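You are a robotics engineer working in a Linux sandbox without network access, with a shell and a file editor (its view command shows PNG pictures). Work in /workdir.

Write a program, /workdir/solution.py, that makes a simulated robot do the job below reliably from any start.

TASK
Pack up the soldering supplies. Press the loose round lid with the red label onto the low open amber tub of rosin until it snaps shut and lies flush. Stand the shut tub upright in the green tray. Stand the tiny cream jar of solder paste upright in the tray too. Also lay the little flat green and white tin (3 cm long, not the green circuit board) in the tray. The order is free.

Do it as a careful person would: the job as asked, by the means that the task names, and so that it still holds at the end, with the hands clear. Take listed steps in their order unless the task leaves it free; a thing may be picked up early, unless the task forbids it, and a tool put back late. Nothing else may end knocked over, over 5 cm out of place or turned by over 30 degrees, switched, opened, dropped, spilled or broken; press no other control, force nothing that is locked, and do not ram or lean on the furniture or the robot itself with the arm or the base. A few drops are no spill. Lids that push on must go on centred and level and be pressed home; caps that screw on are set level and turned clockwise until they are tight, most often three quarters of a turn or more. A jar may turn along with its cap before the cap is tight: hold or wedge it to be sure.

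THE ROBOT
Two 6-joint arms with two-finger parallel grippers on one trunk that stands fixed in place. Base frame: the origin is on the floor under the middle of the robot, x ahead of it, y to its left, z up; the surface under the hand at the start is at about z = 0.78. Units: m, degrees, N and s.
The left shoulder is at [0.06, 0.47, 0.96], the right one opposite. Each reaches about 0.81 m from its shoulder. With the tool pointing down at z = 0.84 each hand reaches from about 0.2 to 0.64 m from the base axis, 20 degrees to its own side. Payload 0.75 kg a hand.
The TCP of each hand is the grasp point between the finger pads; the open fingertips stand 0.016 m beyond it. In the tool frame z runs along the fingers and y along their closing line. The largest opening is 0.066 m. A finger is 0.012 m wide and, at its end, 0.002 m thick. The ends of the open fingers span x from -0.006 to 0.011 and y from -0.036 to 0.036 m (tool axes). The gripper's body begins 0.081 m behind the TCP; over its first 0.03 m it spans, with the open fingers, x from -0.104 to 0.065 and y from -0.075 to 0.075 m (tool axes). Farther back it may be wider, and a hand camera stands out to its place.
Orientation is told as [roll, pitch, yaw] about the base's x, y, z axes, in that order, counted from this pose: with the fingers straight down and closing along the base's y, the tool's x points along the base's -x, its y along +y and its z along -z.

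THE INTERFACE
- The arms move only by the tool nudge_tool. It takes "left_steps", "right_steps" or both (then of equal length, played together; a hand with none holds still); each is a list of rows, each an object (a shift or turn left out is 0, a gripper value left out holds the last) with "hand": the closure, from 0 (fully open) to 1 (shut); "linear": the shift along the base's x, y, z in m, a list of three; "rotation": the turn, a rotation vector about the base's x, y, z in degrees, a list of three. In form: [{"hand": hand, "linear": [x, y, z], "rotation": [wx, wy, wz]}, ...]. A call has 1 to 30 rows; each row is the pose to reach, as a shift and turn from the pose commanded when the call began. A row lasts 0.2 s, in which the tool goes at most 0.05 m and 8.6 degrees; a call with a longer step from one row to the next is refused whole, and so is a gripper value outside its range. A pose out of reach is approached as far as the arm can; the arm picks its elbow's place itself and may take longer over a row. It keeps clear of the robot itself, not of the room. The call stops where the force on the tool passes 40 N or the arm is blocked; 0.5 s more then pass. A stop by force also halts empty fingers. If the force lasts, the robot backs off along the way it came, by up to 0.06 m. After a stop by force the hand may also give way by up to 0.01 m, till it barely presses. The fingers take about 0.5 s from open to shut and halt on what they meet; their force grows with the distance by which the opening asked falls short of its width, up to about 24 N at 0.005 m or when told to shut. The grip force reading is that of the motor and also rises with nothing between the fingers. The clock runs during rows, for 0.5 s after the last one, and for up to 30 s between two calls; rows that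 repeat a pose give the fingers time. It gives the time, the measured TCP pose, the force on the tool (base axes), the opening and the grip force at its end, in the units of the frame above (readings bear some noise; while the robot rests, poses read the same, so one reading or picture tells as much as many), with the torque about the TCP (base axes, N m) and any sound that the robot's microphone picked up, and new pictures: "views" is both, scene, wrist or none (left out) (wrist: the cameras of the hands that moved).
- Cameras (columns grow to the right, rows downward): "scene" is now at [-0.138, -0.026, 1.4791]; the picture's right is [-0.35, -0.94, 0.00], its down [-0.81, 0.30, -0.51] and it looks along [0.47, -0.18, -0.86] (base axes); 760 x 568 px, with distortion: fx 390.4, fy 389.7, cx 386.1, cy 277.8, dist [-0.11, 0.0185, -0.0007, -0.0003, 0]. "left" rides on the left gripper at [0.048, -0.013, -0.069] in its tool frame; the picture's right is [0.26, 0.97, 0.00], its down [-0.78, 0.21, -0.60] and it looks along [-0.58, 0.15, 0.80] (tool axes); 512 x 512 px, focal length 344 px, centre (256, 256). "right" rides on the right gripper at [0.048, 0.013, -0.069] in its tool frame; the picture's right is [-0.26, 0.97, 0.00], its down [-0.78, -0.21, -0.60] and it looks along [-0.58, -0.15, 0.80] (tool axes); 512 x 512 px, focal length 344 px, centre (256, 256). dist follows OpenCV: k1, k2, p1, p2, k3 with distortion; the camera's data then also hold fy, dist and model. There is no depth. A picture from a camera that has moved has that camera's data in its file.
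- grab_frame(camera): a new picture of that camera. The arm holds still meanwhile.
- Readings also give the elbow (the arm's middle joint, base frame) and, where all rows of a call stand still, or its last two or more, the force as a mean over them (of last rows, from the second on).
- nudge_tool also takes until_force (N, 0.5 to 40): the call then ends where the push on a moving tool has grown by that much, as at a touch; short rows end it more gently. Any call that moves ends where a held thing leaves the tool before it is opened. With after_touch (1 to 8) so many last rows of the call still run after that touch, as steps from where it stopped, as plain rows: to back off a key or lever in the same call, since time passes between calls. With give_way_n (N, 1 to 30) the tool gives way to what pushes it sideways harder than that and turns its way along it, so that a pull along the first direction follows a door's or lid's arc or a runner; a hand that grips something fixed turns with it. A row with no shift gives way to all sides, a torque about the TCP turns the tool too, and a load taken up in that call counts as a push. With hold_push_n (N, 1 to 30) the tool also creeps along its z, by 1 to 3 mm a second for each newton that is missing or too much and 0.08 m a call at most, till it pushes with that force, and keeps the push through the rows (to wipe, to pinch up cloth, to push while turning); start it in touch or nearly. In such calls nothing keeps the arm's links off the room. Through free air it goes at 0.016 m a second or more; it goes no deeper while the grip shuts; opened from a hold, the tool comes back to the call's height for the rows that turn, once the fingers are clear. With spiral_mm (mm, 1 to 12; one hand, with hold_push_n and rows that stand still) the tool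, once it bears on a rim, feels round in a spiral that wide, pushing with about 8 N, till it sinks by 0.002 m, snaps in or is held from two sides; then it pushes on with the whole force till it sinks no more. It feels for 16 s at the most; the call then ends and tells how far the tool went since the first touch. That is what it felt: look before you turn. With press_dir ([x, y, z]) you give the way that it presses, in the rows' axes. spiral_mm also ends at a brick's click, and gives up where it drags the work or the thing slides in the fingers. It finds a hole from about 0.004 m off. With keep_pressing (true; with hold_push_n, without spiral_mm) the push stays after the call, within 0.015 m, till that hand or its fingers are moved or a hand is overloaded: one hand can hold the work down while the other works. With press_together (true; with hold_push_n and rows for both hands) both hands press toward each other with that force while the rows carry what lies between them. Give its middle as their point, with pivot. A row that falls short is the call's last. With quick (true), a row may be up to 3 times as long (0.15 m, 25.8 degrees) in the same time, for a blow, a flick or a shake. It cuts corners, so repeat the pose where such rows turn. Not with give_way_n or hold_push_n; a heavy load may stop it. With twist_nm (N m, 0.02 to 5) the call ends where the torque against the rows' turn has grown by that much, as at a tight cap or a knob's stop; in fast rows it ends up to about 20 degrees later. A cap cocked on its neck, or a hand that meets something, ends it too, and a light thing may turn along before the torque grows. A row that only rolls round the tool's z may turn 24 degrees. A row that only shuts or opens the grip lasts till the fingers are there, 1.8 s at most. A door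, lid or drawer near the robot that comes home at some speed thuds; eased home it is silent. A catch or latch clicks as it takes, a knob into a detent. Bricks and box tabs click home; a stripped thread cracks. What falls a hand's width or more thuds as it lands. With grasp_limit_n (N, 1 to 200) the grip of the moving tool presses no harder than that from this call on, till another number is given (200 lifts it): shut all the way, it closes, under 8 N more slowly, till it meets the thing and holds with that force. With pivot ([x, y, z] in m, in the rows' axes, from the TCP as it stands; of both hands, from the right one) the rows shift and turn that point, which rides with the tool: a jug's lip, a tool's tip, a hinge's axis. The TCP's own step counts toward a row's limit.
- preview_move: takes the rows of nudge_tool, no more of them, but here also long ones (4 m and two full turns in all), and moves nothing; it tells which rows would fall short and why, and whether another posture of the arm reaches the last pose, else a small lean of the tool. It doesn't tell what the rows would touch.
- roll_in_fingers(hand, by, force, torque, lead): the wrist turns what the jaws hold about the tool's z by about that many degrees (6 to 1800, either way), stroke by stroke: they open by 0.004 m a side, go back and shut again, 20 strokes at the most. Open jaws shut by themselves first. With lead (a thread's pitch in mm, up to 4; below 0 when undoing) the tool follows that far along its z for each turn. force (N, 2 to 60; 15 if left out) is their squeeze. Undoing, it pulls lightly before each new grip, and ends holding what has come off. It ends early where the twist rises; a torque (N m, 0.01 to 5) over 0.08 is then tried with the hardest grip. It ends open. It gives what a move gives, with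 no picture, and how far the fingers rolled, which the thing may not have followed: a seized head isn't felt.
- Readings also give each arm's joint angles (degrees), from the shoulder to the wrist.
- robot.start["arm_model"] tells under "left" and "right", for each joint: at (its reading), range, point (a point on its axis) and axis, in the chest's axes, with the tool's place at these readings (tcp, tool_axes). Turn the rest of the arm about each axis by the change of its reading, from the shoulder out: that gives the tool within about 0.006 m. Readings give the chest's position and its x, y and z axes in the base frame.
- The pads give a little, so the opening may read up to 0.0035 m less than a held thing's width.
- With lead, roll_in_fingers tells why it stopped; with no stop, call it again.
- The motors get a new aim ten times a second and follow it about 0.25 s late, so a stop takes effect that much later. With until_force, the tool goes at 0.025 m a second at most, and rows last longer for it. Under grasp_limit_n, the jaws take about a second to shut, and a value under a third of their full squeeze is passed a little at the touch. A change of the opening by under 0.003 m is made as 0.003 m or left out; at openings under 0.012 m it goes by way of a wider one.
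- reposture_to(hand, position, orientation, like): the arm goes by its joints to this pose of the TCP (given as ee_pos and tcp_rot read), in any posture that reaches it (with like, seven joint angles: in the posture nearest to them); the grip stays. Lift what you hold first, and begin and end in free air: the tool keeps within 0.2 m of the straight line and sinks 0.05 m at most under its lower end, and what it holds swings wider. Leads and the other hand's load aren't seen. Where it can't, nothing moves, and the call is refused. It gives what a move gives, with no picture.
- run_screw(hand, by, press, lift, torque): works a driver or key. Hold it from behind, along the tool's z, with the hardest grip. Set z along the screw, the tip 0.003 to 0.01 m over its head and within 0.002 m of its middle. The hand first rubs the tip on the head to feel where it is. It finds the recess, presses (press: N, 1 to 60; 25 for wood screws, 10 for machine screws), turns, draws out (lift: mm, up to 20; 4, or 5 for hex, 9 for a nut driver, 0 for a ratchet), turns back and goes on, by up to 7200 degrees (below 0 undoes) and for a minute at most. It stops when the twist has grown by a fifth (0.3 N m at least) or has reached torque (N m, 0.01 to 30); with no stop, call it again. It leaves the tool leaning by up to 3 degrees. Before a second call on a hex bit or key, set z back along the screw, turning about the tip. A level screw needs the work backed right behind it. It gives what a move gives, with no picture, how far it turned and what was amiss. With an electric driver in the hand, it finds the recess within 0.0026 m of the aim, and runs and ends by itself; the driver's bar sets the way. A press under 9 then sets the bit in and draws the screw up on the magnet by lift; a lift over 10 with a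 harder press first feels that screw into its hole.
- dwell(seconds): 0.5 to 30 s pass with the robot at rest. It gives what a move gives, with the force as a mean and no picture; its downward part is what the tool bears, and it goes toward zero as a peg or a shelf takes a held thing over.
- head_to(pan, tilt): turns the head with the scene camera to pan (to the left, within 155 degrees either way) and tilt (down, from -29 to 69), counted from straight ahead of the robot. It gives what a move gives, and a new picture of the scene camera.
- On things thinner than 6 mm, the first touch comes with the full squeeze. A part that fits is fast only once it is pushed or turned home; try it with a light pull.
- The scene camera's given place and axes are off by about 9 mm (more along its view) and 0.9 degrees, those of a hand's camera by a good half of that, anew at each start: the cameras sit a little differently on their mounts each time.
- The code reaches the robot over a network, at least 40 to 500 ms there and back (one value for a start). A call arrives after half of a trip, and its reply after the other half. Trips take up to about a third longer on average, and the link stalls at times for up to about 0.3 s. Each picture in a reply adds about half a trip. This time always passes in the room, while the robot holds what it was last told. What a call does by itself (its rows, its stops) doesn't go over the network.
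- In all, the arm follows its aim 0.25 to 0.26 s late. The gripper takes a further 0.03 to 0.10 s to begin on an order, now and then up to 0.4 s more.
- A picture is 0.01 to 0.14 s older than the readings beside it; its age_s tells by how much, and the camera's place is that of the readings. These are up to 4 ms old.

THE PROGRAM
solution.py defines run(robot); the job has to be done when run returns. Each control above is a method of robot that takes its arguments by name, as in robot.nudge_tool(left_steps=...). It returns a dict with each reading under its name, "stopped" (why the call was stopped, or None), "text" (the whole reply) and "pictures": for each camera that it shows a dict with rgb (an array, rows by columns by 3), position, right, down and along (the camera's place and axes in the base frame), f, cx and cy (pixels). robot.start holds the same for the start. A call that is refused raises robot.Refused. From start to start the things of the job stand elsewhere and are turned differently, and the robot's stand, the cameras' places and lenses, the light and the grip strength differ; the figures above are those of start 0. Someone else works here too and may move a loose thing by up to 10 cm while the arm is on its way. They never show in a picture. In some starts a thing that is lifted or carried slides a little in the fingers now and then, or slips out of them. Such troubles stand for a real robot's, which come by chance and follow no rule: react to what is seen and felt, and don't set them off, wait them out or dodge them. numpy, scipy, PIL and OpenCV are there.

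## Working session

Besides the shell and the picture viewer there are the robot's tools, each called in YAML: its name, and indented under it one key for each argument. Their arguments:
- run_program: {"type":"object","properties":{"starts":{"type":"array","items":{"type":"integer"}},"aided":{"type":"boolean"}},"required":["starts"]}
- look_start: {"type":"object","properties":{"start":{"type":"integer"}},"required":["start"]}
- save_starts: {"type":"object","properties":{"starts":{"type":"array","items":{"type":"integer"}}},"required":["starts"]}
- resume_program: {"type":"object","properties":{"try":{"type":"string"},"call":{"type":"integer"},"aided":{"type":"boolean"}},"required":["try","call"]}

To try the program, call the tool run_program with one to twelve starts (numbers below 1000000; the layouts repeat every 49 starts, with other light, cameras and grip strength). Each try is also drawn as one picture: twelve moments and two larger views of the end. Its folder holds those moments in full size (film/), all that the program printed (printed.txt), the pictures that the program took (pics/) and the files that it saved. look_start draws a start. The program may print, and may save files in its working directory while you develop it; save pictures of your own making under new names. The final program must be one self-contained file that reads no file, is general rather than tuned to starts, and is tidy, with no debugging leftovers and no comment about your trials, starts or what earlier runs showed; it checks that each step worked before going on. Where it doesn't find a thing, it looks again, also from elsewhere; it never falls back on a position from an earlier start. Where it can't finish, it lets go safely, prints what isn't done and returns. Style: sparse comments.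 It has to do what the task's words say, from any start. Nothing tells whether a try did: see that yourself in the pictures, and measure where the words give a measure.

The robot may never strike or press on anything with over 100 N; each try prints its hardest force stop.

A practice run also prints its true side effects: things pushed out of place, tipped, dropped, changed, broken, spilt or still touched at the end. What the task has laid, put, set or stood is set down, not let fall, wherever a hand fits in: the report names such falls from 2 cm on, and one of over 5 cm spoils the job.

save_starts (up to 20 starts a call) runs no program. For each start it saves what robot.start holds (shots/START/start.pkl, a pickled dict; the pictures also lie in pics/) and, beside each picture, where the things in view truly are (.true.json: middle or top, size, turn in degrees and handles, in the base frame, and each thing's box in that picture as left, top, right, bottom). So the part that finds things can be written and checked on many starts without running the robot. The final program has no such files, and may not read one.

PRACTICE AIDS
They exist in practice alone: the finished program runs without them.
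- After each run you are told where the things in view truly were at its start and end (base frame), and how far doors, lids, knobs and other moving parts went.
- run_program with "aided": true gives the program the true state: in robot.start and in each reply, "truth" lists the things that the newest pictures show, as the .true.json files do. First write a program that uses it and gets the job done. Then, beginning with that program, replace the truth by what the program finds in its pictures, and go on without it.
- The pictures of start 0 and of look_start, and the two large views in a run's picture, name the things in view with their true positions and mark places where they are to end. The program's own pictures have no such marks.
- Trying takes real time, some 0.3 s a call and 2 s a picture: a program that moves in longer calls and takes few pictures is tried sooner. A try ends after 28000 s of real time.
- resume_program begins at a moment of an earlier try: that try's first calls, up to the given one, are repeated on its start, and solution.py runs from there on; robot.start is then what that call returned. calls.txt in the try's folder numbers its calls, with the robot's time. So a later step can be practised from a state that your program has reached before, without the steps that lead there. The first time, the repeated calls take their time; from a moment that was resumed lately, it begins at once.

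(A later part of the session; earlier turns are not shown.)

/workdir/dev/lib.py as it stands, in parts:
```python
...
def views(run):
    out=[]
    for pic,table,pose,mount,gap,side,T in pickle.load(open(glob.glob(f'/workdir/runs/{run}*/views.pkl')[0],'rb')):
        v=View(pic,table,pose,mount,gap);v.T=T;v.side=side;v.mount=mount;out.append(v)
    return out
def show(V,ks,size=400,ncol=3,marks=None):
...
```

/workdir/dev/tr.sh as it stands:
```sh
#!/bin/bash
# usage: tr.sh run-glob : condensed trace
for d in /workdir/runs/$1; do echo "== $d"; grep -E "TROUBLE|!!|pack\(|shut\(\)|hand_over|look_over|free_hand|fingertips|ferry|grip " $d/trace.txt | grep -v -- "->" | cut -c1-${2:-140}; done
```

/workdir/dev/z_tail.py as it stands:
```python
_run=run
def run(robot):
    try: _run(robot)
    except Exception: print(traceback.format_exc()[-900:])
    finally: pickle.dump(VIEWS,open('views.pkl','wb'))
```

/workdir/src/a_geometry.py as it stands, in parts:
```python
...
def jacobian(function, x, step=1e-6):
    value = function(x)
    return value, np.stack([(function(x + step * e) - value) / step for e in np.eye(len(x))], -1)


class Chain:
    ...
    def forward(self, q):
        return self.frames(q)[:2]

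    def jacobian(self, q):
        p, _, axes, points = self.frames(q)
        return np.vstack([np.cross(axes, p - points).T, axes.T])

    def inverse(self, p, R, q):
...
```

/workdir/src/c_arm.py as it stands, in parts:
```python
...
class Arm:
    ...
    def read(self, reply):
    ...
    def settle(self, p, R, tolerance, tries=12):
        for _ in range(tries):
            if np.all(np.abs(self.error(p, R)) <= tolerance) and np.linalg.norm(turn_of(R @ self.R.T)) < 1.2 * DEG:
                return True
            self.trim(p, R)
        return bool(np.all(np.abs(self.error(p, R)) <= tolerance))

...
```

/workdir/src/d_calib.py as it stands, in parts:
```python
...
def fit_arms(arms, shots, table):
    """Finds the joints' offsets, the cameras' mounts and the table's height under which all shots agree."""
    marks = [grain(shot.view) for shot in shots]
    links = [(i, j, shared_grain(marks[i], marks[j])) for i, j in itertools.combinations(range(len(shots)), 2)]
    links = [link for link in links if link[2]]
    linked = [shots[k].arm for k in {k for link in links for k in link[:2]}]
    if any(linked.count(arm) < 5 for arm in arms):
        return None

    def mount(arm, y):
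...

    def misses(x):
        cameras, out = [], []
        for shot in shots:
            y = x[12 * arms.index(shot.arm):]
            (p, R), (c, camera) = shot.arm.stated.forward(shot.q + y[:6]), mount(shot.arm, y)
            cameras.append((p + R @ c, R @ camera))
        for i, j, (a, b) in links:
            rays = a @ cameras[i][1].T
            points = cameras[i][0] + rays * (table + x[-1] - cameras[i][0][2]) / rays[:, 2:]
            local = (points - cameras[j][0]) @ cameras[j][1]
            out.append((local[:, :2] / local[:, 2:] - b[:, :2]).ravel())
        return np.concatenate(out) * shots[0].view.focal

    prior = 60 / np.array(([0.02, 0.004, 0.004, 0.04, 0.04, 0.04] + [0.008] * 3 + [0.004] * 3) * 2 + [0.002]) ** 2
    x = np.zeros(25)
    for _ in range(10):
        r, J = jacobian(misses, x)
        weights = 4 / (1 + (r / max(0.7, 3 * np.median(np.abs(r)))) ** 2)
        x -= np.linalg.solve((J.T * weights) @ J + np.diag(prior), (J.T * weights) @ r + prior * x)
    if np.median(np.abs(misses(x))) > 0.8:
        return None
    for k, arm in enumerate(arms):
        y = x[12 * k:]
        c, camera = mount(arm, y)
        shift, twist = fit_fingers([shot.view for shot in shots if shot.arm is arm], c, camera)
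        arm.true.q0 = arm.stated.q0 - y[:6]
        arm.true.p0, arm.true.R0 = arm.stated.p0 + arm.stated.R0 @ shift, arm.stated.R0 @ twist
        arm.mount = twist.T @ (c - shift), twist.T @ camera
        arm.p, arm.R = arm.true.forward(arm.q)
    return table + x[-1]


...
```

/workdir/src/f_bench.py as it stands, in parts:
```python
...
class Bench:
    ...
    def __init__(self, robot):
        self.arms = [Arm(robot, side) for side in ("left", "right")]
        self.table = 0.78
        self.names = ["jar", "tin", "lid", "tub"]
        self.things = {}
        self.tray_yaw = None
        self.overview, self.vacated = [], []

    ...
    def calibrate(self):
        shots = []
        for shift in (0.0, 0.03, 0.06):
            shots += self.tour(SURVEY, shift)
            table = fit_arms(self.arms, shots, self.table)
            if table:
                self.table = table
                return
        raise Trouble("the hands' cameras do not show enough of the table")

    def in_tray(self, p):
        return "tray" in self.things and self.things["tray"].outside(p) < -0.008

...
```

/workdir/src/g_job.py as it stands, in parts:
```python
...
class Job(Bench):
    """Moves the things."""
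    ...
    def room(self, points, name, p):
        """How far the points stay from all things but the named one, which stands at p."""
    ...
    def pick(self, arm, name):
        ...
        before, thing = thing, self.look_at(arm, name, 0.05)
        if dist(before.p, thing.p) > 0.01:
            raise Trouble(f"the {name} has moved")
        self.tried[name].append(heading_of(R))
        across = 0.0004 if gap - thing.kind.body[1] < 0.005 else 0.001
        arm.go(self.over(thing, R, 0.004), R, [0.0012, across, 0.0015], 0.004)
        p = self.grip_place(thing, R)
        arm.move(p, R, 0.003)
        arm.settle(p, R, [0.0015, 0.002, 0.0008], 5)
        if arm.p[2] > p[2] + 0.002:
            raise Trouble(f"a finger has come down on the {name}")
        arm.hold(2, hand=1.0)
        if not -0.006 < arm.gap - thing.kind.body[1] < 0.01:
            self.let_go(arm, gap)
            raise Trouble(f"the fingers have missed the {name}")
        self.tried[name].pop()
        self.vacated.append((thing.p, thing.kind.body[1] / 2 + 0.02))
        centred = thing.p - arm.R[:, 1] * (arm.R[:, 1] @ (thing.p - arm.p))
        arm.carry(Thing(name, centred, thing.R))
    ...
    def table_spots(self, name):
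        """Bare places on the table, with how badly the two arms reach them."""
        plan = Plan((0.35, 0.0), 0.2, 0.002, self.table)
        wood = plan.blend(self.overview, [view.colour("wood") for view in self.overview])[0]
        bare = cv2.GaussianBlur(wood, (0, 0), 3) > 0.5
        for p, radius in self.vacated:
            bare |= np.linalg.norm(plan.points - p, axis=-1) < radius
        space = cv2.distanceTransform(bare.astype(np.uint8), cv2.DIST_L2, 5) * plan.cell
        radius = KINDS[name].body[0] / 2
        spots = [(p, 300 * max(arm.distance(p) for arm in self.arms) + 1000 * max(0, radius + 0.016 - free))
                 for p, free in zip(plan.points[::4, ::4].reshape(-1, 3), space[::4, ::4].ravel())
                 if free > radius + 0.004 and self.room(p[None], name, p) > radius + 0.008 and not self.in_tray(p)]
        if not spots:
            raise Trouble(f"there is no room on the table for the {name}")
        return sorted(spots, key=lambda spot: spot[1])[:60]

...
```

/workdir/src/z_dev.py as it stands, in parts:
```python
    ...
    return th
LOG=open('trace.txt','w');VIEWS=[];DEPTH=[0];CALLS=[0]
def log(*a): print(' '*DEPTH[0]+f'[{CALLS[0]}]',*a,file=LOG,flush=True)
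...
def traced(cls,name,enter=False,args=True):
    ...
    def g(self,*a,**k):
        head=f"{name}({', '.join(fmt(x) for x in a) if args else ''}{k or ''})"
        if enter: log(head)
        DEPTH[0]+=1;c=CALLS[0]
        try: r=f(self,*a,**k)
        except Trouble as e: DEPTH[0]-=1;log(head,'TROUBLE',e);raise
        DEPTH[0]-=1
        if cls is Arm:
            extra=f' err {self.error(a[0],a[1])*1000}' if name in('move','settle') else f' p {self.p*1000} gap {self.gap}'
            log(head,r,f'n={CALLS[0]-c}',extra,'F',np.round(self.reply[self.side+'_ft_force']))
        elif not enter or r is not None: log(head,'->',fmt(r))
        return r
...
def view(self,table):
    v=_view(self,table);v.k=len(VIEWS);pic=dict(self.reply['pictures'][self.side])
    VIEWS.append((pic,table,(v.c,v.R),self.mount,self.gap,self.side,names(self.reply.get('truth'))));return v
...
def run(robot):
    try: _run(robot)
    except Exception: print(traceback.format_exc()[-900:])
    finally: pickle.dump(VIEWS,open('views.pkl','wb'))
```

View /workdir/runs/016_start6/film.png

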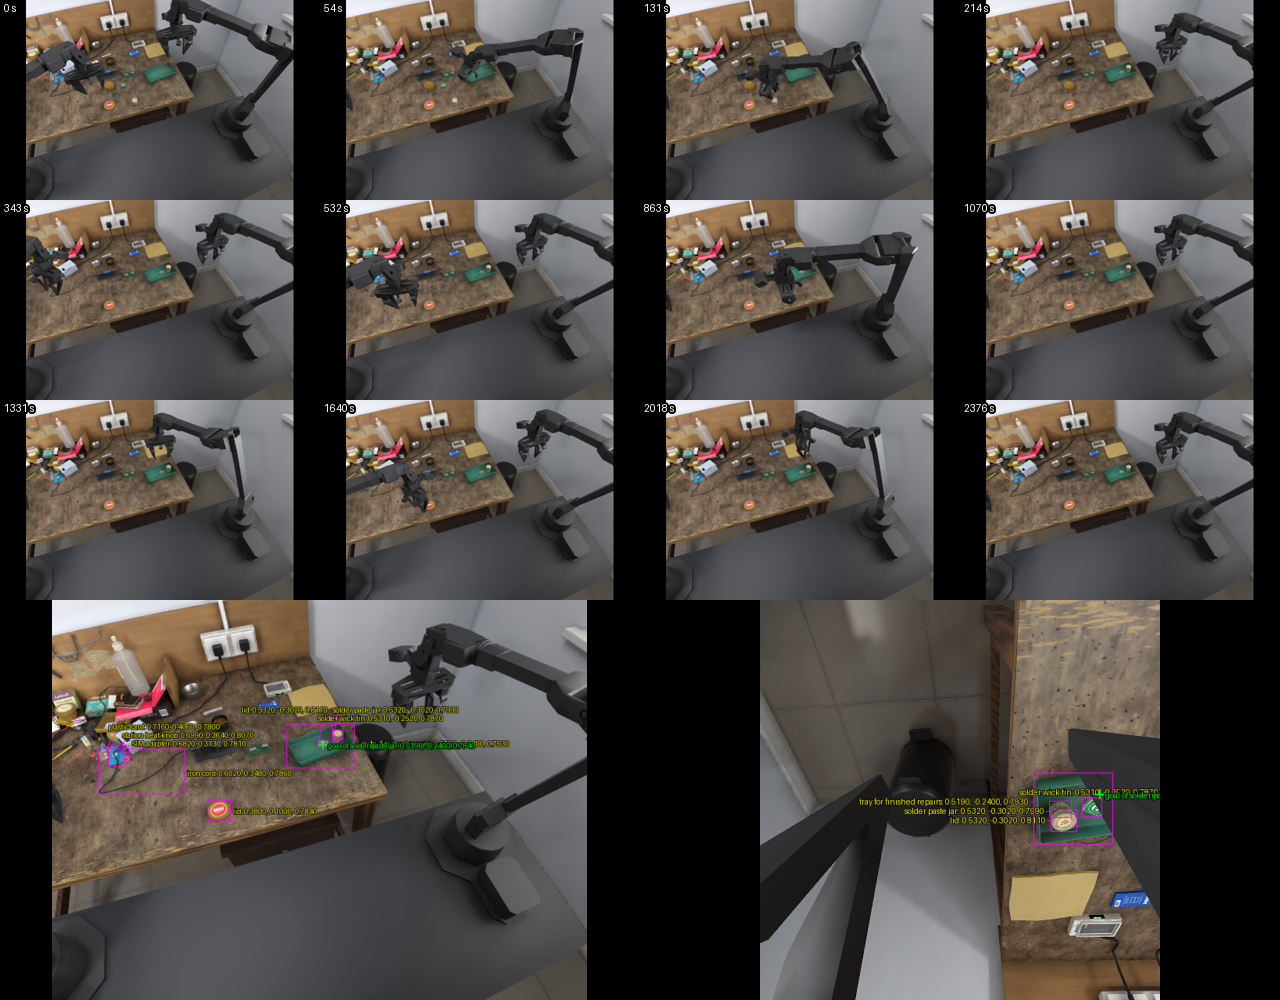

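```bash
cd /workdir && sed -n '/shut()/,$p' runs/016_start6/trace.txt | grep -v "cand\|free'" | cut -c1-160 | grep -v "^ *\[[0-9]*\] move(.*R(h[-0-9]*,t[0-9]*)) None" | head -70; dev/tr.sh 016_start0
```

```text
[92] shut()
 [92] hand_over(tub)
  [92] pick(left, tub)
   [93] move([ 504.9 -243.8  869.5], R(h-27,t30), 0.005) None n=1  err [ 0.4  1.8  1.8] F [ 0. -2. -9.]
   [93] settle([ 504.9 -243.8  869.5], R(h-27,t30), 0.003) True n=0  err [ 0.4  1.8  1.8] F [ 0. -2. -9.]
   [95] set_gap(0.066) None n=1  p [  327.6   420.4  1009.2] gap 0.066 F [ 1. -0. -0.]
   [95] grasp_for(left, <tub [ 515.    78.9  779.5] yaw -0 lean 0.0>) -> (R(h-41,t16),0.066)
    [97] measured(view26) -> (<tub [ 514.9   78.6  779.5] yaw 0 lean 0.0>,0.9)
   [97] find(tub, (view26), [ 515.    78.9  779.5], 0.12) -> <tub [ 514.9   78.6  779.5] yaw 0 lean 0.0>
   [97] grasp_for(left, <tub [ 514.9   78.6  779.5] yaw 0 lean 0.0>) -> (R(h-41,t16),0.066)
   [98] set_gap(0.066) None n=1  p [ 498.5   96.4  864.4] gap 0.066 F [-14.  11.  -0.]
   [100] move([ 508.2   84.4  829.9], R(h-41,t16), 0.008) None n=1  err [ 3.  -0.5  3.8] F [-11.   8.   3.]
   [102] settle([ 508.2   84.4  829.9], R(h-41,t16), 0.003) True n=2  err [ 0.9  0.9  0. ] F [-12.   9.  -1.]
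    [103] measured(view27) -> (<tub [ 514.9   78.1  779.5] yaw -0 lean 0.0>,0.8778)
   [103] find(tub, (view27), [ 514.9   78.6  779.5], 0.05) -> <tub [ 514.9   78.1  779.5] yaw -0 lean 0.0>
   [104] move([ 509.9   82.4  821.9], R(h-41,t16), 0.004) None n=1  err [-0.5  0.1  2.4] F [-10.  10.   4.]
   [105] settle([ 509.9   82.4  821.9], R(h-41,t16), (0.0012,0.001,0.0015)) True n=1  err [ 0.4 -0.   0.6] F [ 6. -4.  4.]
   [106] move([ 514.1   78.8  802.5], R(h-41,t16), 0.003) None n=1  err [-0.7 -0.4 -2.4] F [-14.  12.   4.]
   [111] settle([ 514.1   78.8  802.5], R(h-41,t16), (0.0015,0.002,0.0008), 5) False n=5  err [ 1.1 -0.1  2.2] F [-14.  12.   0.]
  [111] pick(left, tub) TROUBLE a finger has come down on the tub
 [111] hand_over(tub) TROUBLE a finger has come down on the tub
[111] shut() TROUBLE a finger has come down on the tub
[111] free_hand(left)
 [112] move([ 514.9   78.   859.5], R(h-40,t16), 0.005) None n=1  err [ 0.1 -0.9 -4.3] F [-0.  1. -9.]
 [113] settle([ 514.9   78.   859.5], R(h-40,t16), 0.003) True n=1  err [ 0.1  0.2  0.2] F [ 17. -14.  -3.]
 [114] set_gap(0.066) None n=1  p [ 515.4   78.4  859.9] gap 0.066 F [ 13. -11.  -4.]
[114] free_hand(right)
 [115] set_gap(0.066) None n=1  p [ 328.5 -417.6 1010. ] gap 0.066 F [-2.  0. -2.]
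[115] look_over()
  [128] measured(view32) -> (<tray [ 520.4 -241.5  779.5] yaw 98 lean 0.0>,0.8462)
 [128] find(tray, (view28,view29,view30,view31,view32,view33), [420. -40.], 0.34) -> <tray [ 520.4 -241.5  779.5] yaw 98 lean 0.0>
  [128] measured(view32) -> (<jar [ 531.  -302.7  783.5] yaw -0 lean 0.0>,1)
 [128] find(jar, (view28,view29,view30,view31,view32,view33), [420. -40.], 0.34) -> <jar [ 531.  -302.7  783.5] yaw -0 lean 0.0>
  [128] measured(view31) -> (<tin [ 529.6 -253.9  783.5] yaw 63 lean 0.0>,0.9)
 [128] find(tin, (view28,view29,view30,view31,view32,view33), [420. -40.], 0.34) -> <tin [ 529.6 -253.9  783.5] yaw 63 lean 0.0>
  [128] measured(view29) -> (<lid [ 380.5   98.   779.5] yaw 0 lean 0.0>,1)
 [128] find(lid, (view28,view29,view30,view31,view32,view33), [420. -40.], 0.34) -> <lid [ 380.5   98.   779.5] yaw 0 lean 0.0>
  [128] measured(view29) -> (<tub [ 514.8   78.7  779.5] yaw -0 lean 0.0>,1)
 [128] find(tub, (view28,view29,view30,view31,view32,view33), [420. -40.], 0.34) -> <tub [ 514.8   78.7  779.5] yaw -0 lean 0.0>
 [128] look_in_tray()
   [132] measured(view34) -> (<tray [ 518.8 -241.9  779.5] yaw 98 lean 0.0>,0.8767)
  [132] find(tray, (view34,view35), [ 520.4 -241.5  779.5], 0.19) -> <tray [ 518.8 -241.9  779.5] yaw 98 lean 0.0>
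   [132] measured(view35) -> (<jar [ 531.3 -303.   783.5] yaw 0 lean 0.0>,1)
  [132] find(jar, (view34,view35), [ 518.8 -241.9  779.5], 0.12) -> <jar [ 531.3 -303.   783.5] yaw 0 lean 0.0>
   [132] measured(view35) -> (<tin [ 530.2 -253.5  783.5] yaw 64 lean 0.0>,0.8667)
  [132] find(tin, (view34,view35), [ 518.8 -241.9  779.5], 0.12) -> <tin [ 530.2 -253.5  783.5] yaw 64 lean 0.0>
[132] shut()
 [132] hand_over(tub)
  [132] pick(left, tub)
   [134] set_gap(0.066) None n=1  p [  329.    419.7  1007.6] gap 0.066 F [ 2.  0. -1.]
   [134] grasp_for(left, <tub [ 514.8   78.7  779.5] yaw -0 lean 0.0>) -> (R(h-11,t23),0.066)
    [136] measured(view36) -> (<tub [ 515.2   78.7  779.5] yaw 0 lean 0.0>,0.9444)
   [136] find(tub, (view36), [ 514.8   78.7  779.5], 0.12) -> <tub [ 515.2   78.7  779.5] yaw 0 lean 0.0>
   [136] grasp_for(left, <tub [ 515.2   78.7  779.5] yaw 0 lean 0.0>) -> (R(h-11,t23),0.066)
   [137] set_gap(0.066) None n=1  p [ 477.8   89.3  867.6] gap 0.066 F [-7. 10.  2.]
   [139] move([ 500.9   81.4  830.2], R(h-11,t23), 0.008) None n=1  err [-2.8  0.  -0.4] F [-10.   9.   4.]
   [139] settle([ 500.9   81.4  830.2], R(h-11,t23), 0.003) True n=0  err [-2.8  0.  -0.4] F [-10.   9.   4.]
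    [140] measured(view37) -> (<tub [ 515.1   78.2  779.5] yaw 0 lean 0.0>,0.9889)
   [140] find(tub, (view37), [ 515.2   78.7  779.5], 0.05) -> <tub [ 515.1   78.2  779.5] yaw 0 lean 0.0>
   [141] move([ 504.1   80.3  822.2], R(h-11,t23), 0.004) None n=1  err [-0.2 -0.4 -1.3] F [-14.  13.   3.]
   [141] settle([ 504.1   80.3  822.2], R(h-11,t23), (0.0012,0.001,0.0015)) True n=0  err [-0.2 -0.4 -1.3] F [-14.  13.   3.]
   [142] move([ 512.2   78.8  802.8], R(h-11,t23), 0.003) None n=1  err [-2.4  0.7 -0.9] F [-13.  13.   4.]
   [143] settle([ 512.2   78.8  802.8], R(h-11,t23), (0.0015,0.002,0.0008), 5) True n=1  err [-0.2  1.6 -0.3] F [-14.  15.   2.]
   [144] grip 0.0544 [ 512.6   80.2  802.7]
  [144] place_for() -> ([ 285.     2.6  802.7],R(h-71,t23),0.066)
  [144] ferry(left, [ 285.     2.6  802.7], R(h-71,t23))
   [145] move([ 512.6   80.2  822.7], R(h-11,t23), 0.005) None n=1  err [ 1.5 -1.3 -0.8] F [ 2. -3. -9.]
   [145] settle([ 512.6   80.2  822.7], R(h-11,t23), 0.003) True n=0  err [ 1.5 -1.3 -0.8] F [ 2. -3. -9.]
   [146] move([ 285.     2.6  822.7], R(h-71,t23), 0.012) None n=1  err [-1.8  2.5  5.7] F [  8. -15.  -5.]
   [147] settle([ 285.     2.6  822.7], R(h-71,t23), 0.003) True n=1  err [-1.6  0.2  1.8] F [-2.  7.  4.]
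== /workdir/runs/016_start0
[30] look_over()
[44] pack(jar)
  [56] grip 0.0298 [ 246.2   11.8  807.8]
 [56] ferry(right, [ 340.7 -184.3  811.8], R(h39,t0))
[66] pack(tin)
  [76] grip 0.0202 [333.1  -3.5 796.1]
 [76] ferry(right, [ 377.5 -159.1  800.1], R(h41,t0))
[86] shut()
 [86] hand_over(tub)
  [91] pick(left, tub) TROUBLE the tub is not where it was
 [91] hand_over(tub) TROUBLE the tub is not where it was
[91] shut() TROUBLE the tub is not where it was
[91] free_hand(left)
[92] free_hand(right)
[93] look_over()
[110] shut()
 [110] hand_over(tub)
   [122] grip 0.0554 [ 272.5   65.6  801.8]
  [122] ferry(left, [279.7  -3.2 801.8], R(h-62,t0))
  [146] grip 0.0602 [ 278.   147.1  797.3]
  [146] ferry(left, [267.3 -25.4 818.7], R(h-65,t1))
 [158] !! None snap [283.5  -8.5 814.1] 0.0602
[162] pack(shut tub)
  [177] grip 0.0626 [281.9  -5.2 803.5]
 [177] ferry(right, [ 426.7 -118.6  807.5], R(h80,t0))
[194] free_hand(left)
[195] free_hand(right)
```

```bash
cd /workdir && sed -n '/^ *\[147\] settle/,$p' runs/016_start6/trace.txt | cut -c1-160 | head -24; ls runs/016_start6/film; sed -n '/^\[86\] shut/,/TROUBLE/p' runs/016_start0/trace.txt | cut -c1-160; cat > /tmp/t.py <<'E'
exec(open('dev/lib.py').read())
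V=views('016_start6');show(V,[33,37,38,41,44,45],400,3)
E
python3 /tmp/t.py
```

```text
   [147] settle([ 285.     2.6  822.7], R(h-71,t23), 0.003) True n=1  err [-1.6  0.2  1.8] F [-2.  7.  4.]
  [147] set_down(left, [ 285.     2.6  802.7], R(h-71,t23), 0.066)
   [148] move([ 285.     2.6  808.7], R(h-71,t23), 0.005) None n=1  err [-1.  -0.7 -1. ] F [ 0.  1.  5.]
   [148] settle([ 285.     2.6  808.7], R(h-71,t23), 0.002) True n=0  err [-1.  -0.7 -1. ] F [ 0.  1.  5.]
   [149] move([ 285.     2.6  802.7], R(h-71,t23), 0.003) None n=1  err [ 0.4 -0.4 -0.2] F [-5. 12.  5.]
   [149] settle([ 285.     2.6  802.7], R(h-71,t23), (0.005,0.005,0.0015), 2) True n=0  err [ 0.4 -0.4 -0.2] F [-5. 12.  5.]
   [150] set_gap(0.066) None n=1  p [ 284.8    0.9  803. ] gap 0.066 F [-2.  3.  5.]
    [151] !! None thud [285.7  -2.6 834.2] 0.066
   [151] move([ 284.8    0.9  833.2], R(h-71,t24), 0.005) None n=1  err [ 3.6 -0.3  0.9] F [ 0.  0. -8.]
   [152] settle([ 284.8    0.9  833.2], R(h-71,t24), 0.003) True n=1  err [ 0.5 -1.4  0.6] F [-2.  3. -7.]
   [153] move([ 278.4   20.5  848.2], R(h-72,t23), 0.008) None n=1  err [-2.5 -0.8 -0.3] F [  6. -15.  -5.]
    [154] cand (0.1159,[285.8  -4.4 779.5],0)
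   [154] find(tub, (view38), [285.8  -0.4 779.5], 0.05) -> None
  [154] set_down(left, [ 285.     2.6  802.7], R(h-71,t23), 0.066) TROUBLE the tub is not where it was
 [154] hand_over(tub) TROUBLE the tub is not where it was
[154] shut() TROUBLE the tub is not where it was
[154] free_hand(left)
 [155] move([ 277.6   23.   859.5], R(h-72,t23), 0.005) None n=1  err [ 1.2  0.5  1.8] F [ -1.  -0. -10.]
 [155] settle([ 277.6   23.   859.5], R(h-72,t23), 0.003) True n=0  err [ 1.2  0.5  1.8] F [ -1.  -0. -10.]
 [156] set_gap(0.066) None n=1  p [ 278.6   21.8  861.8] gap 0.066 F [-0.  0. -9.]
[156] free_hand(right)
 [157] set_gap(0.066) None n=1  p [ 325.1 -419.7 1011.9] gap 0.066 F [ 3.  0. -1.]
[157] look_over()
 [158] move([  360.    280.   1019.5], R(h-42,t15)) None n=1  err [ 3.5  0.3  2.4] F [-13.   7.  -6.]
00_0s.png
01_54s.png
02_131s.png
03_214s.png
04_343s.png
05_532s.png
06_863s.png
07_1070s.png
08_1331s.png
09_1640s.png
10_2018s.png
11_2376s.png
[86] shut()
 [86] hand_over(tub)
  [86] pick(left, tub)
   [87] move([ 379.6 -157.8  870.5], R(h40,t0), 0.005) None n=1  err [ 0.6  0.2 -0.2] F [ -0.  -1. -10.]
   [87] settle([ 379.6 -157.8  870.5], R(h40,t0), 0.003) True n=0  err [ 0.6  0.2 -0.2] F [ -0.  -1. -10.]
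   [88] move([ 330.  -420.  1000.5], R(h10,t0)) None n=1  err [ 1.1  2.8  7.7] F [ 7.  3. -4.]
   [89] set_gap(0.066) None n=1  p [  328.3   420.5  1008.2] gap 0.066 F [ 0. -0. -1.]
   [89] grasp_for(left, <tub [ 364.8   81.1  780.5] yaw 0 lean 0.0>) -> (R(h-52,t0),0.066)
   [90] move([ 366.8   78.5  882.1], R(h-52,t0)) None n=1  err [ -2.6   0.7 -12.8] F [-12.  16.   1.]
    [91] cand (0.1283,[484.8 -38.9 780.5],0)
   [91] find(tub, (view26), [ 364.8   81.1  780.5], 0.12) -> None
  [91] pick(left, tub) TROUBLE the tub is not where it was
```

View /tmp/a.png

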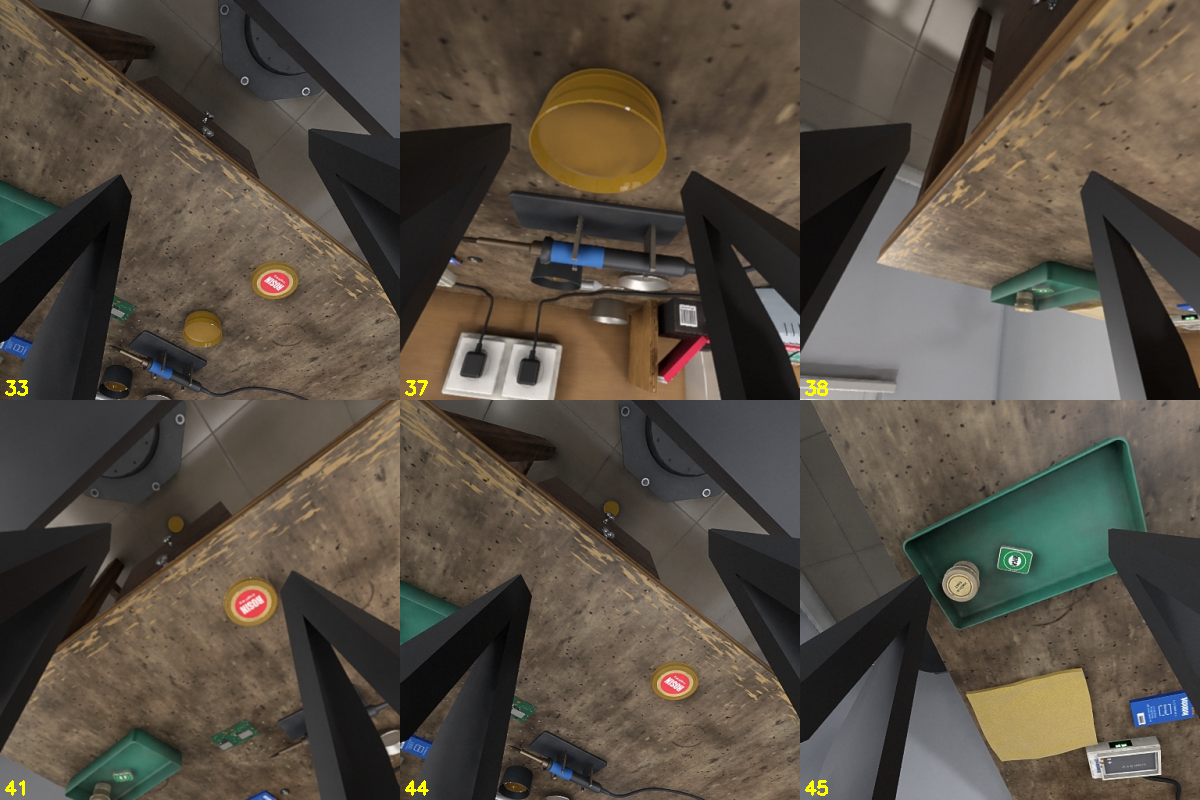

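```bash
cd /workdir && python3 - <<'E'
def sub(path,a,b):
    s=open(path).read(); assert s.count(a)==1,(path,a,s.count(a)); open(path,'w').write(s.replace(a,b))
p='src/d_calib.py'
sub(p,'''    """Finds the joints' offsets, the cameras' mounts and the table's height under which all shots agree."""''',
'''    """Finds the joints' offsets and the cameras' mounts under which all shots agree; gives points of the table."""''')
sub(p,'''    def misses(x):
        cameras, out = [], []
''','''    def transfer(x):
        cameras, places, misses = [], [], []
''')
sub(p,'''            points = cameras[i][0] + rays * (table + x[-1] - cameras[i][0][2]) / rays[:, 2:]
            local = (points - cameras[j][0]) @ cameras[j][1]
            out.append((local[:, :2] / local[:, 2:] - b[:, :2]).ravel())
        return np.concatenate(out) * shots[0].view.focal
''','''            places.append(cameras[i][0] + rays * (table + x[-1] - cameras[i][0][2]) / rays[:, 2:])
            local = (places[-1] - cameras[j][0]) @ cameras[j][1]
            misses.append(local[:, :2] / local[:, 2:] - b[:, :2])
        return np.vstack(places), np.vstack(misses) * shots[0].view.focal
''')
sub(p,'''jacobian(misses, x)
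        weights = 4''','''jacobian(lambda y: transfer(y)[1].ravel(), x)
        weights = 4''')
sub(p,'''    if np.median(np.abs(misses(x))) > 0.8:
''','''    places, misses = transfer(x)
    if np.median(np.abs(misses)) > 0.8:
''')
sub(p,'''    return table + x[-1]
''','''    return places[np.linalg.norm(misses, axis=1) < 1.5]
''')
p='src/f_bench.py'
sub(p,'''            table = fit_arms(self.arms, shots, self.table)
            if table:
                self.table = table
                return
''','''            places = fit_arms(self.arms, shots, self.table)
            if places is not None:
                self.table = places[0, 2]
                self.table_top = cv2.convexHull(places[:, :2].astype(np.float32))
                return
''')
sub(p,'''        self.table = 0.78
''','''        self.table, self.table_top = 0.78, None
''')
p='src/g_job.py'
sub(p,'''                 if free > radius + 0.004 and self.room(p[None], name, p) > radius + 0.008 and not self.in_tray(p)]
''','''                 if free > radius + 0.004 and self.room(p[None], name, p) > radius + 0.008 and not self.in_tray(p)
                 and cv2.pointPolygonTest(self.table_top, p[:2].tolist(), True) > radius + 0.02]
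''')
sub(p,'''        arm.settle(p, R, [0.0015, 0.002, 0.0008], 5)
        if arm.p[2] > p[2] + 0.002:
''','''        play = 0.0008 if thing.kind.height < 0.01 else 0.0025
        arm.settle(p, R, [0.0015, 0.002, play], 5)
        if arm.p[2] > p[2] + play + 0.002:
''')
p='dev/z_head.py'
sub(p,"DEPTH[0]+=1;c=CALLS[0]","DEPTH[0]+=1;c=CALLS[0];q0=getattr(self,'q',None)")
sub(p,"        if cls is Arm:\n","        if cls is Arm:\n            if name=='move' and CALLS[0]-c==1: MOVES.append((self.side,q0,self.q,a[0]-self.true.shoulder,self.true.forward(q0)[0]-self.true.shoulder,self.p-a[0],self.true.inverse(a[0],a[1] if len(a)>1 else self.R,self.q)))\n")
sub(p,"VIEWS=[];","VIEWS=[];MOVES=[];")
s=open(p).read()+'''_cal=Job.calibrate
def cal(self):
    _cal(self);log('table',self.table,'hull',np.round(self.table_top[:,0]*1000).astype(int).tolist())
Job.calibrate=cal
'''
open(p,'w').write(s)
sub('dev/z_tail.py',"finally: pickle.dump(VIEWS,open('views.pkl','wb'))","finally: pickle.dump(VIEWS[:110],open('views.pkl','wb'));pickle.dump(MOVES,open('moves.pkl','wb'))")
E
cat > dev/mk.sh <<'E'
#!/bin/bash
cd /workdir; cat dev/z_head.py dev/z_tail.py > src/z_dev.py; ./build.sh dev
E
chmod +x dev/mk.sh; dev/mk.sh; df -h /workdir | tail -1; du -sh runs
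```

```text
/dev/vda        252G  2.8G   79G   4% /
1.3G	runs
```

run_program:
  starts: [6,10,39,21]

```text
start 6: the program ran to its end; ended at 355 s after 195 calls; force stops 0; side effects: none; picture: runs/017_start6/film.png
truly, at the start (base frame, m): rosin tub middle [0.514, 0.081, 0.791], turned 68.0 degrees; solder wick tin middle [0.501, 0.002, 0.783], turned 94.0 degrees; finished tray top [0.519, -0.24, 0.784], turned 8.0 degrees; solder paste jar middle [0.35, -0.04, 0.795], turned -90.0 degrees; lid middle [0.38, 0.1, 0.784], turned -90.0 degrees; lid middle [0.35, -0.04, 0.807], turned -90.0 degrees; soldering iron middle [0.615, 0.076, 0.811], turned 0.0 degrees; tray for finished repairs middle [0.519, -0.24, 0.793], turned 8.0 degrees; iron rest middle [0.615, 0.085, 0.8], turned -90.0 degrees; speaker board middle [0.575, -0.05, 0.781], turned -90.0 degrees; iron cord middle [0.602, 0.348, 0.786]; brass wool middle [0.725, 0.05, 0.794]; brass wool pot middle [0.725, 0.05, 0.795], turned -90.0 degrees
truly, at the end (base frame, m): rosin tub middle [0.515, -0.196, 0.795], turned 38.0 degrees; solder wick tin middle [0.531, -0.249, 0.787], turned 64.0 degrees; finished tray top [0.519, -0.241, 0.784], turned 9.0 degrees; solder paste jar middle [0.529, -0.3, 0.799], turned -59.0 degrees; lid middle [0.529, -0.3, 0.811], turned -59.0 degrees; tray for finished repairs middle [0.519, -0.241, 0.793], turned 9.0 degrees; lid middle [0.515, -0.196, 0.804], turned -114.0 degrees; iron cord middle [0.602, 0.348, 0.786]; station heat knob middle [0.699, 0.364, 0.807], turned to -120.0 degrees (shut -120.0, open 120.0); SIM adapter middle [0.682, 0.373, 0.781], turned 4.0 degrees
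truly, parts that move: station heat knob turns from -120 (shut) to 120 (open) degrees: -120 at the start, -120 to -120 on the way, -120 at the end; top drawer slides from 0 (shut) to 273 (open) mm: 0 at the start, 0 to 0 on the way, 0 at the end

start 10: the program ran to its end; ended at 360 s after 194 calls; force stops 0; side effects: none; picture: runs/017_start10/film.png
truly, at the start (base frame, m): rosin tub middle [0.525, 0.089, 0.791], turned -139.0 degrees; solder wick tin middle [0.455, -0.019, 0.783], turned -149.0 degrees; finished tray top [0.468, -0.231, 0.784], turned 12.0 degrees; solder paste jar middle [0.35, -0.04, 0.795], turned -90.0 degrees; lid middle [0.35, -0.04, 0.807], turned -90.0 degrees; lid middle [0.38, 0.1, 0.784], turned -90.0 degrees; tray for finished repairs middle [0.468, -0.231, 0.793], turned 12.0 degrees; speaker board middle [0.575, -0.05, 0.781], turned -90.0 degrees; soldering iron middle [0.615, 0.076, 0.811], turned 0.0 degrees; iron rest middle [0.615, 0.085, 0.8], turned -90.0 degrees
truly, at the end (base frame, m): rosin tub middle [0.461, -0.191, 0.795], turned -172.0 degrees; solder wick tin middle [0.47, -0.248, 0.787], turned -74.0 degrees; finished tray top [0.468, -0.231, 0.784], turned 12.0 degrees; solder paste jar middle [0.48, -0.293, 0.799], turned -59.0 degrees; lid middle [0.48, -0.293, 0.811], turned -59.0 degrees; tray for finished repairs middle [0.468, -0.231, 0.793], turned 12.0 degrees; lid middle [0.461, -0.191, 0.804], turned -107.0 degrees; iron cord middle [0.602, 0.348, 0.786]; station heat knob middle [0.699, 0.364, 0.807], turned to -120.0 degrees (shut -120.0, open 120.0)
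truly, parts that move: station heat knob turns from -120 (shut) to 120 (open) degrees: -120 at the start, -120 to -120 on the way, -120 at the end; top drawer slides from 0 (shut) to 273 (open) mm: 0 at the start, 0 to 0 on the way, 0 at the end

start 39: the program ran to its end; ended at 1608 s after 575 calls; force stops 0; side effects: none; picture: runs/017_start39/film.png
truly, at the start (base frame, m): rosin tub middle [0.429, 0.038, 0.791], turned 120.0 degrees; solder wick tin middle [0.488, -0.037, 0.783], turned 81.0 degrees; finished tray top [0.399, -0.194, 0.784], turned -130.0 degrees; solder paste jar middle [0.3, -0.04, 0.795], turned -90.0 degrees; lid middle [0.3, -0.04, 0.807], turned -90.0 degrees; tray for finished repairs middle [0.399, -0.194, 0.793], turned -130.0 degrees; lid middle [0.33, 0.1, 0.784], turned -90.0 degrees; speaker board middle [0.525, -0.05, 0.781], turned -90.0 degrees; soldering iron middle [0.565, 0.076, 0.811], turned 0.0 degrees; iron rest middle [0.565, 0.085, 0.8], turned -90.0 degrees; yellow cloth middle [0.711, -0.284, 0.783], its own corners [[0.63, -0.212, 0.787], [0.64, -0.359, 0.783], [0.787, -0.354, 0.784], [0.774, -0.211, 0.783]], 100% lying open; spare battery middle [0.722, -0.125, 0.782], turned 94.0 degrees
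truly, at the end (base frame, m): rosin tub middle [0.295, -0.002, 0.791], turned 113.0 degrees; solder wick tin middle [0.393, -0.187, 0.787], turned 98.0 degrees; finished tray top [0.399, -0.194, 0.784], turned -130.0 degrees; solder paste jar middle [0.361, -0.161, 0.799], turned -105.0 degrees; iron cord middle [0.552, 0.348, 0.786]; tray for finished repairs middle [0.399, -0.194, 0.793], turned -130.0 degrees; lid middle [0.361, -0.161, 0.811], turned -105.0 degrees; station heat knob middle [0.649, 0.364, 0.807], turned to -120.0 degrees (shut -120.0, open 120.0); SIM adapter middle [0.632, 0.373, 0.781], turned 4.0 degrees; plastic card middle [0.666, 0.406, 0.78], turned -178.0 degrees; sticker film middle [0.678, 0.453, 0.781], turned -166.0 degrees; soldering station middle [0.688, 0.344, 0.805], turned -148.0 degrees; SIM adapter middle [0.696, 0.496, 0.78], turned -147.0 degrees; lid middle [0.301, 0.033, 0.797], turned -81.0 degrees; soldering iron middle [0.565, 0.076, 0.811], turned 0.0 degrees
truly, parts that move: station heat knob turns from -120 (shut) to 120 (open) degrees: -120 at the start, -120 to -120 on the way, -120 at the end
Trying again: the tub is not where it was.
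Trying again: the lid has left the fingers.
Trying again: the lid is not where it was.
Trying again: the lid is not where it was.
Trying again: the lid is not where it was.
Trying again: the lid is not where it was.
Trying again: the lid is not where it was.
Trying again: the lid is not where it was.
Trying again: the lid is not where it was.
Trying again: the lid is not where it was.
Trying again: the lid is not where it was.
Trying again: the lid is not where it was.
Trying again: the lid is not where it was.
Trying again: the lid is not where it was.
Trying again: the lid is not where it was.
Trying again: the lid is not where it was.
Not done: the tub is not shut.
Not done: the shut tub is not in the tray.

start 21: the program ran to its end; ended at 488 s after 199 calls; force stops 0; side effects: none; picture: runs/017_start21/film.png
truly, at the start (base frame, m): rosin tub middle [0.277, 0.07, 0.791], turned -94.0 degrees; solder wick tin middle [0.477, -0.029, 0.783], turned 166.0 degrees; finished tray top [0.372, -0.145, 0.784], turned -89.0 degrees; solder paste jar middle [0.3, 0.01, 0.795], turned -90.0 degrees; tray for finished repairs middle [0.372, -0.145, 0.793], turned -89.0 degrees; lid middle [0.3, 0.01, 0.807], turned -90.0 degrees; lid middle [0.33, 0.15, 0.784], turned -90.0 degrees; speaker board middle [0.525, 0.0, 0.781], turned -90.0 degrees; soldering iron middle [0.565, 0.126, 0.811], turned 0.0 degrees; iron rest middle [0.565, 0.135, 0.8], turned -90.0 degrees; yellow cloth middle [0.711, -0.234, 0.783], its own corners [[0.63, -0.162, 0.787], [0.64, -0.309, 0.783], [0.787, -0.304, 0.784], [0.774, -0.16, 0.783]], 100% lying open; spare battery middle [0.722, -0.075, 0.782], turned 94.0 degrees
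truly, at the end (base frame, m): rosin tub middle [0.416, -0.143, 0.795], turned -110.0 degrees; solder wick tin middle [0.355, -0.144, 0.787], turned 92.0 degrees; finished tray top [0.372, -0.145, 0.784], turned -89.0 degrees; solder paste jar middle [0.312, -0.139, 0.799], turned -151.0 degrees; iron cord middle [0.552, 0.398, 0.786]; lid middle [0.312, -0.139, 0.811], turned -151.0 degrees; lid middle [0.416, -0.143, 0.804], turned -119.0 degrees; tray for finished repairs middle [0.372, -0.145, 0.793], turned -89.0 degrees; station heat knob middle [0.649, 0.414, 0.807], turned to -120.0 degrees (shut -120.0, open 120.0); SIM adapter middle [0.632, 0.423, 0.781], turned 4.0 degrees; plastic card middle [0.665, 0.457, 0.78], turned -178.0 degrees; soldering iron middle [0.565, 0.126, 0.811], turned 0.0 degrees; soldering station middle [0.688, 0.394, 0.805], turned -148.0 degrees; sticker film middle [0.678, 0.504, 0.781], turned -166.0 degrees; iron rest middle [0.565, 0.135, 0.8], turned -90.0 degrees; SIM adapter middle [0.696, 0.546, 0.78], turned -147.0 degrees
truly, parts that move: station heat knob turns from -120 (shut) to 120 (open) degrees: -120 at the start, -120 to -120 on the way, -120 at the end
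Trying again: the tin is not where it was.
```

```bash
cd /workdir; grep -h "table" runs/017*/trace.txt | cut -c1-420; sed -n '/seat_lid/,$p' runs/017_start39/trace.txt | cut -c1-150 | grep -v "^ *\[[0-9]*\] move(.*R(h[-0-9]*,t[0-9]*)) None\|(tray\|<tray\|jar\|tin" | head -60; grep -B8 -m1 TROUBLE runs/017_start21/trace.txt | cut -c1-150
```

```text
[30] table 0.7802355794981131 hull [[662, -83], [642, -13], [517, 196], [456, 269], [302, 321], [297, 299], [293, 271], [291, 147], [290, 38], [290, -180], [294, -263], [304, -337], [308, -358], [360, -363], [561, -203]]
[30] table 0.7799519090241398 hull [[651, 42], [650, 51], [485, 285], [289, 347], [272, 346], [257, 278], [241, 180], [239, 110], [239, 24], [243, -97], [246, -166], [258, -249], [271, -302], [274, -303], [474, -264], [488, -257], [537, -198], [598, -100], [601, -93]]
[30] table 0.7800831185562362 hull [[696, 94], [677, 114], [508, 269], [337, 367], [331, 368], [303, 346], [274, 278], [242, 165], [241, 148], [239, -14], [240, -61], [241, -103], [243, -148], [244, -155], [283, -341], [288, -358], [348, -352], [513, -297], [673, -101], [693, -67]]
[30] table 0.7797811097796661 hull [[651, -76], [646, -45], [579, 114], [523, 229], [471, 285], [446, 292], [311, 258], [296, 244], [292, 168], [292, 146], [292, 1], [292, -144], [293, -180], [302, -349], [325, -359], [461, -265], [628, -107]]
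 [153] seat_lid(left)
  [153] ferry(left, [284.8 -25.3 817.6], R(h-63,t0))
   [154] move([ 330.2   99.   829.6], R(h-54,t0), 0.005) None n=1  err [ 3.1  0.   1.3] F [-2.  2. -9.]
   [155] settle([ 330.2   99.   829.6], R(h-54,t0), 0.003) True n=1  err [-1.1 -0.8 -0.3] F [  8. -13.  -4.]
    [156] !! stopped in row 8 (left hand): the held thing left the tool; the commanded pose is now the measured one None [ 304.4   27.6  828.1] 0.0
   [156] move([284.8 -25.3 829.6], R(h-63,t0), 0.012) TROUBLE the lid has left the fingers
  [156] ferry(left, [284.8 -25.3 817.6], R(h-63,t0)) TROUBLE the lid has left the fingers
 [156] seat_lid(left) TROUBLE the lid has left the fingers
[156] shut() TROUBLE the lid has left the fingers
[156] free_hand(left)
 [157] move([ 304.4   27.6  860.1], R(h-59,t0), 0.005) None n=1  err [ 2.4  0.1  4.6] F [-0.  0. -9.]
 [158] settle([ 304.4   27.6  860.1], R(h-59,t0), 0.003) True n=1  err [-1.2 -0.  -0.4] F [  9. -16.  -1.]
 [159] set_gap(0.066) None n=1  p [ 303.3   28.7  859.9] gap 0.0659 F [  7. -15.  -1.]
[159] free_hand(right)
 [160] set_gap(0.066) None n=1  p [ 326.3 -419.1 1010. ] gap 0.0659 F [ 2.  1.  2.]
[160] look_over()
  [173] cand (0.6916,[ 400.  -192.   780.1],2.356)
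  [173] cand (0.6404,[ 361.  -159.   780.1],0)
  [173] cand (0.5756,[ 394.  -185.   780.1],1.833)
  [173] cand (0.6499,[ 302.    34.   780.1],0)
  [173] measured(view41) -> (<lid [ 298.3   33.9  780.1] yaw -0 lean 0.0>,0.6212)
  [173] measured(view41{'free': True}) -> (<lid [ 299.4   33.8  790.4] yaw -0 lean 18.6>,1)
 [173] find(lid, (view40,view41,view42,view43,view44,view45), [420. -40.], 0.34) -> <lid [ 299.4   33.8  790.4] yaw -0 lean 18.6>
  [173] cand (0.5273,[294.   -8.  780.1],0)
  [173] measured(view45) -> (<tub [294.2  -0.9 780.1] yaw 0 lean 0.0>,0.7222)
  [173] measured(view45{'free': True}) -> (<tub [ 296.6    1.2  774.7] yaw -0 lean 4.8>,0.7222)
 [173] find(tub, (view40,view41,view42,view43,view44,view45), [420. -40.], 0.34) -> <tub [294.2  -0.9 780.1] yaw 0 lean 0.0>
 [173] look_in_tray()
   [177] cand (0.6365,[ 397.8 -189.6  780.1],2.356)
   [177] cand (0.6765,[ 361.3 -159.7  784.1],0)
   [177] cand (0.641,[ 393.3 -184.7  784.1],1.833)
[177] shut()
 [177] pick(left, lid)
  [179] set_gap(0.066) None n=1  p [  327.7   420.9  1007.5] gap 0.0659 F [ 4. -0. -1.]
  [179] grasp_for(left, <lid [ 299.4   33.8  790.4] yaw -0 lean 18.6>) -> (R(h-101,t0),0.066)
   [181] cand (0.6965,[ 299.4   31.8  780.1],0)
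   [181] measured(view48) -> (<lid [ 299.6   34.7  780.1] yaw 0 lean 0.0>,0.3778)
   [181] measured(view48{'free': True}) -> (<lid [ 300.4   35.5  793.5] yaw 0 lean 8.5>,1)
  [181] find(lid, (view48), [ 299.4   33.8  790.4], 0.12) -> <lid [ 300.4   35.5  793.5] yaw 0 lean 8.5>
  [181] grasp_for(left, <lid [ 300.4   35.5  793.5] yaw 0 lean 8.5>) -> (R(h-91,t0),0.066)
  [182] set_gap(0.066) None n=1  p [ 299.6   32.   875.8] gap 0.0659 F [-7. 14. -1.]
  [184] move([ 300.3   32.2  833.1], R(h-91,t0), 0.008) None n=1  err [-1.  -0.9  3.2] F [ 1. -3.  6.]
  [185] settle([ 300.3   32.2  833.1], R(h-91,t0), 0.003) True n=1  err [ 1.3  0.2 -0. ] F [-9. 15.  2.]
   [186] cand (0.5994,[ 300.4   27.5  780.1],0)
   [186] measured(view49) -> (<lid [ 301.6   25.2  780.1] yaw 0 lean 0.0>,0.3556)
   [186] measured(view49{'free': True}) -> (<lid [ 301.3   27.4  784.9] yaw 0 lean 11.3>,0.5778)
   [186] cand (0.2409,[350.4  -2.5 780.1],0)
  [186] find(lid, (view49), [ 300.4   35.5  793.5], 0.05) -> None
 [186] pick(left, lid) TROUBLE the lid is not where it was
[186] shut() TROUBLE the lid is not where it was
[186] free_hand(left)
 [187] move([ 300.8   29.8  860.1], R(h-91,t0), 0.005) None n=1  err [ 1.3  0.6  0.5] F [ 1. -1. -8.]
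 [187] settle([ 300.8   29.8  860.1], R(h-91,t0), 0.003) True n=0  err [ 1.3  0.6  0.5] F [ 1. -1. -8.]
 [188] set_gap(0.066) None n=1  p [ 301.5   28.2  861.1] gap 0.0659 F [ 2. -3. -8.]
[188] free_hand(right)
 [189] set_gap(0.066) None n=1  p [ 326.3 -419.5 1003. ] gap 0.0659 F [ 4.  0.  0.]
[189] look_over()
  [202] cand (0.6936,[ 400.  -192.   780.1],2.356)
  [202] cand (0.6343,[ 361.  -159.   780.1],0)
  [202] cand (0.5646,[ 394.  -185.   780.1],1.833)
  [85] move([ 353.8 -140.   822.5], R(h2,t23), 0.005) None n=1  err [ 2.1  2.3  2. ] F [ 0. -3. -9.]
  [85] settle([ 353.8 -140.   822.5], R(h2,t23), 0.003) True n=0  err [ 2.1  2.3  2. ] F [ 0. -3. -9.]
  [86] move([ 336.2 -140.5  837.5], R(h2,t24), 0.008) None n=1  err [ 0.7 -1.2  0.8] F [ 9. 12. -7.]
   [87] cand (0.5053,[ 354.7 -139.9  784. ],1.571)
   [87] measured(view25) -> (<tin [ 354.3 -139.8  784. ] yaw 92 lean 0.0>,0.4556)
   [87] measured(view25{'free': True}) -> (<tin [ 357.3 -140.4  781.6] yaw 92 lean 3.2>,0.5444)
   [87] cand (0.2471,[ 367.7 -139.9  784. ],1.571)
  [87] find(tin, (view25), [ 354.7 -139.9  784. ], 0.05) -> None
 [87] set_down(right, [ 354.5 -139.1  802.3], R(h2,t23), 0.0402) TROUBLE the tin is not where it was
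```

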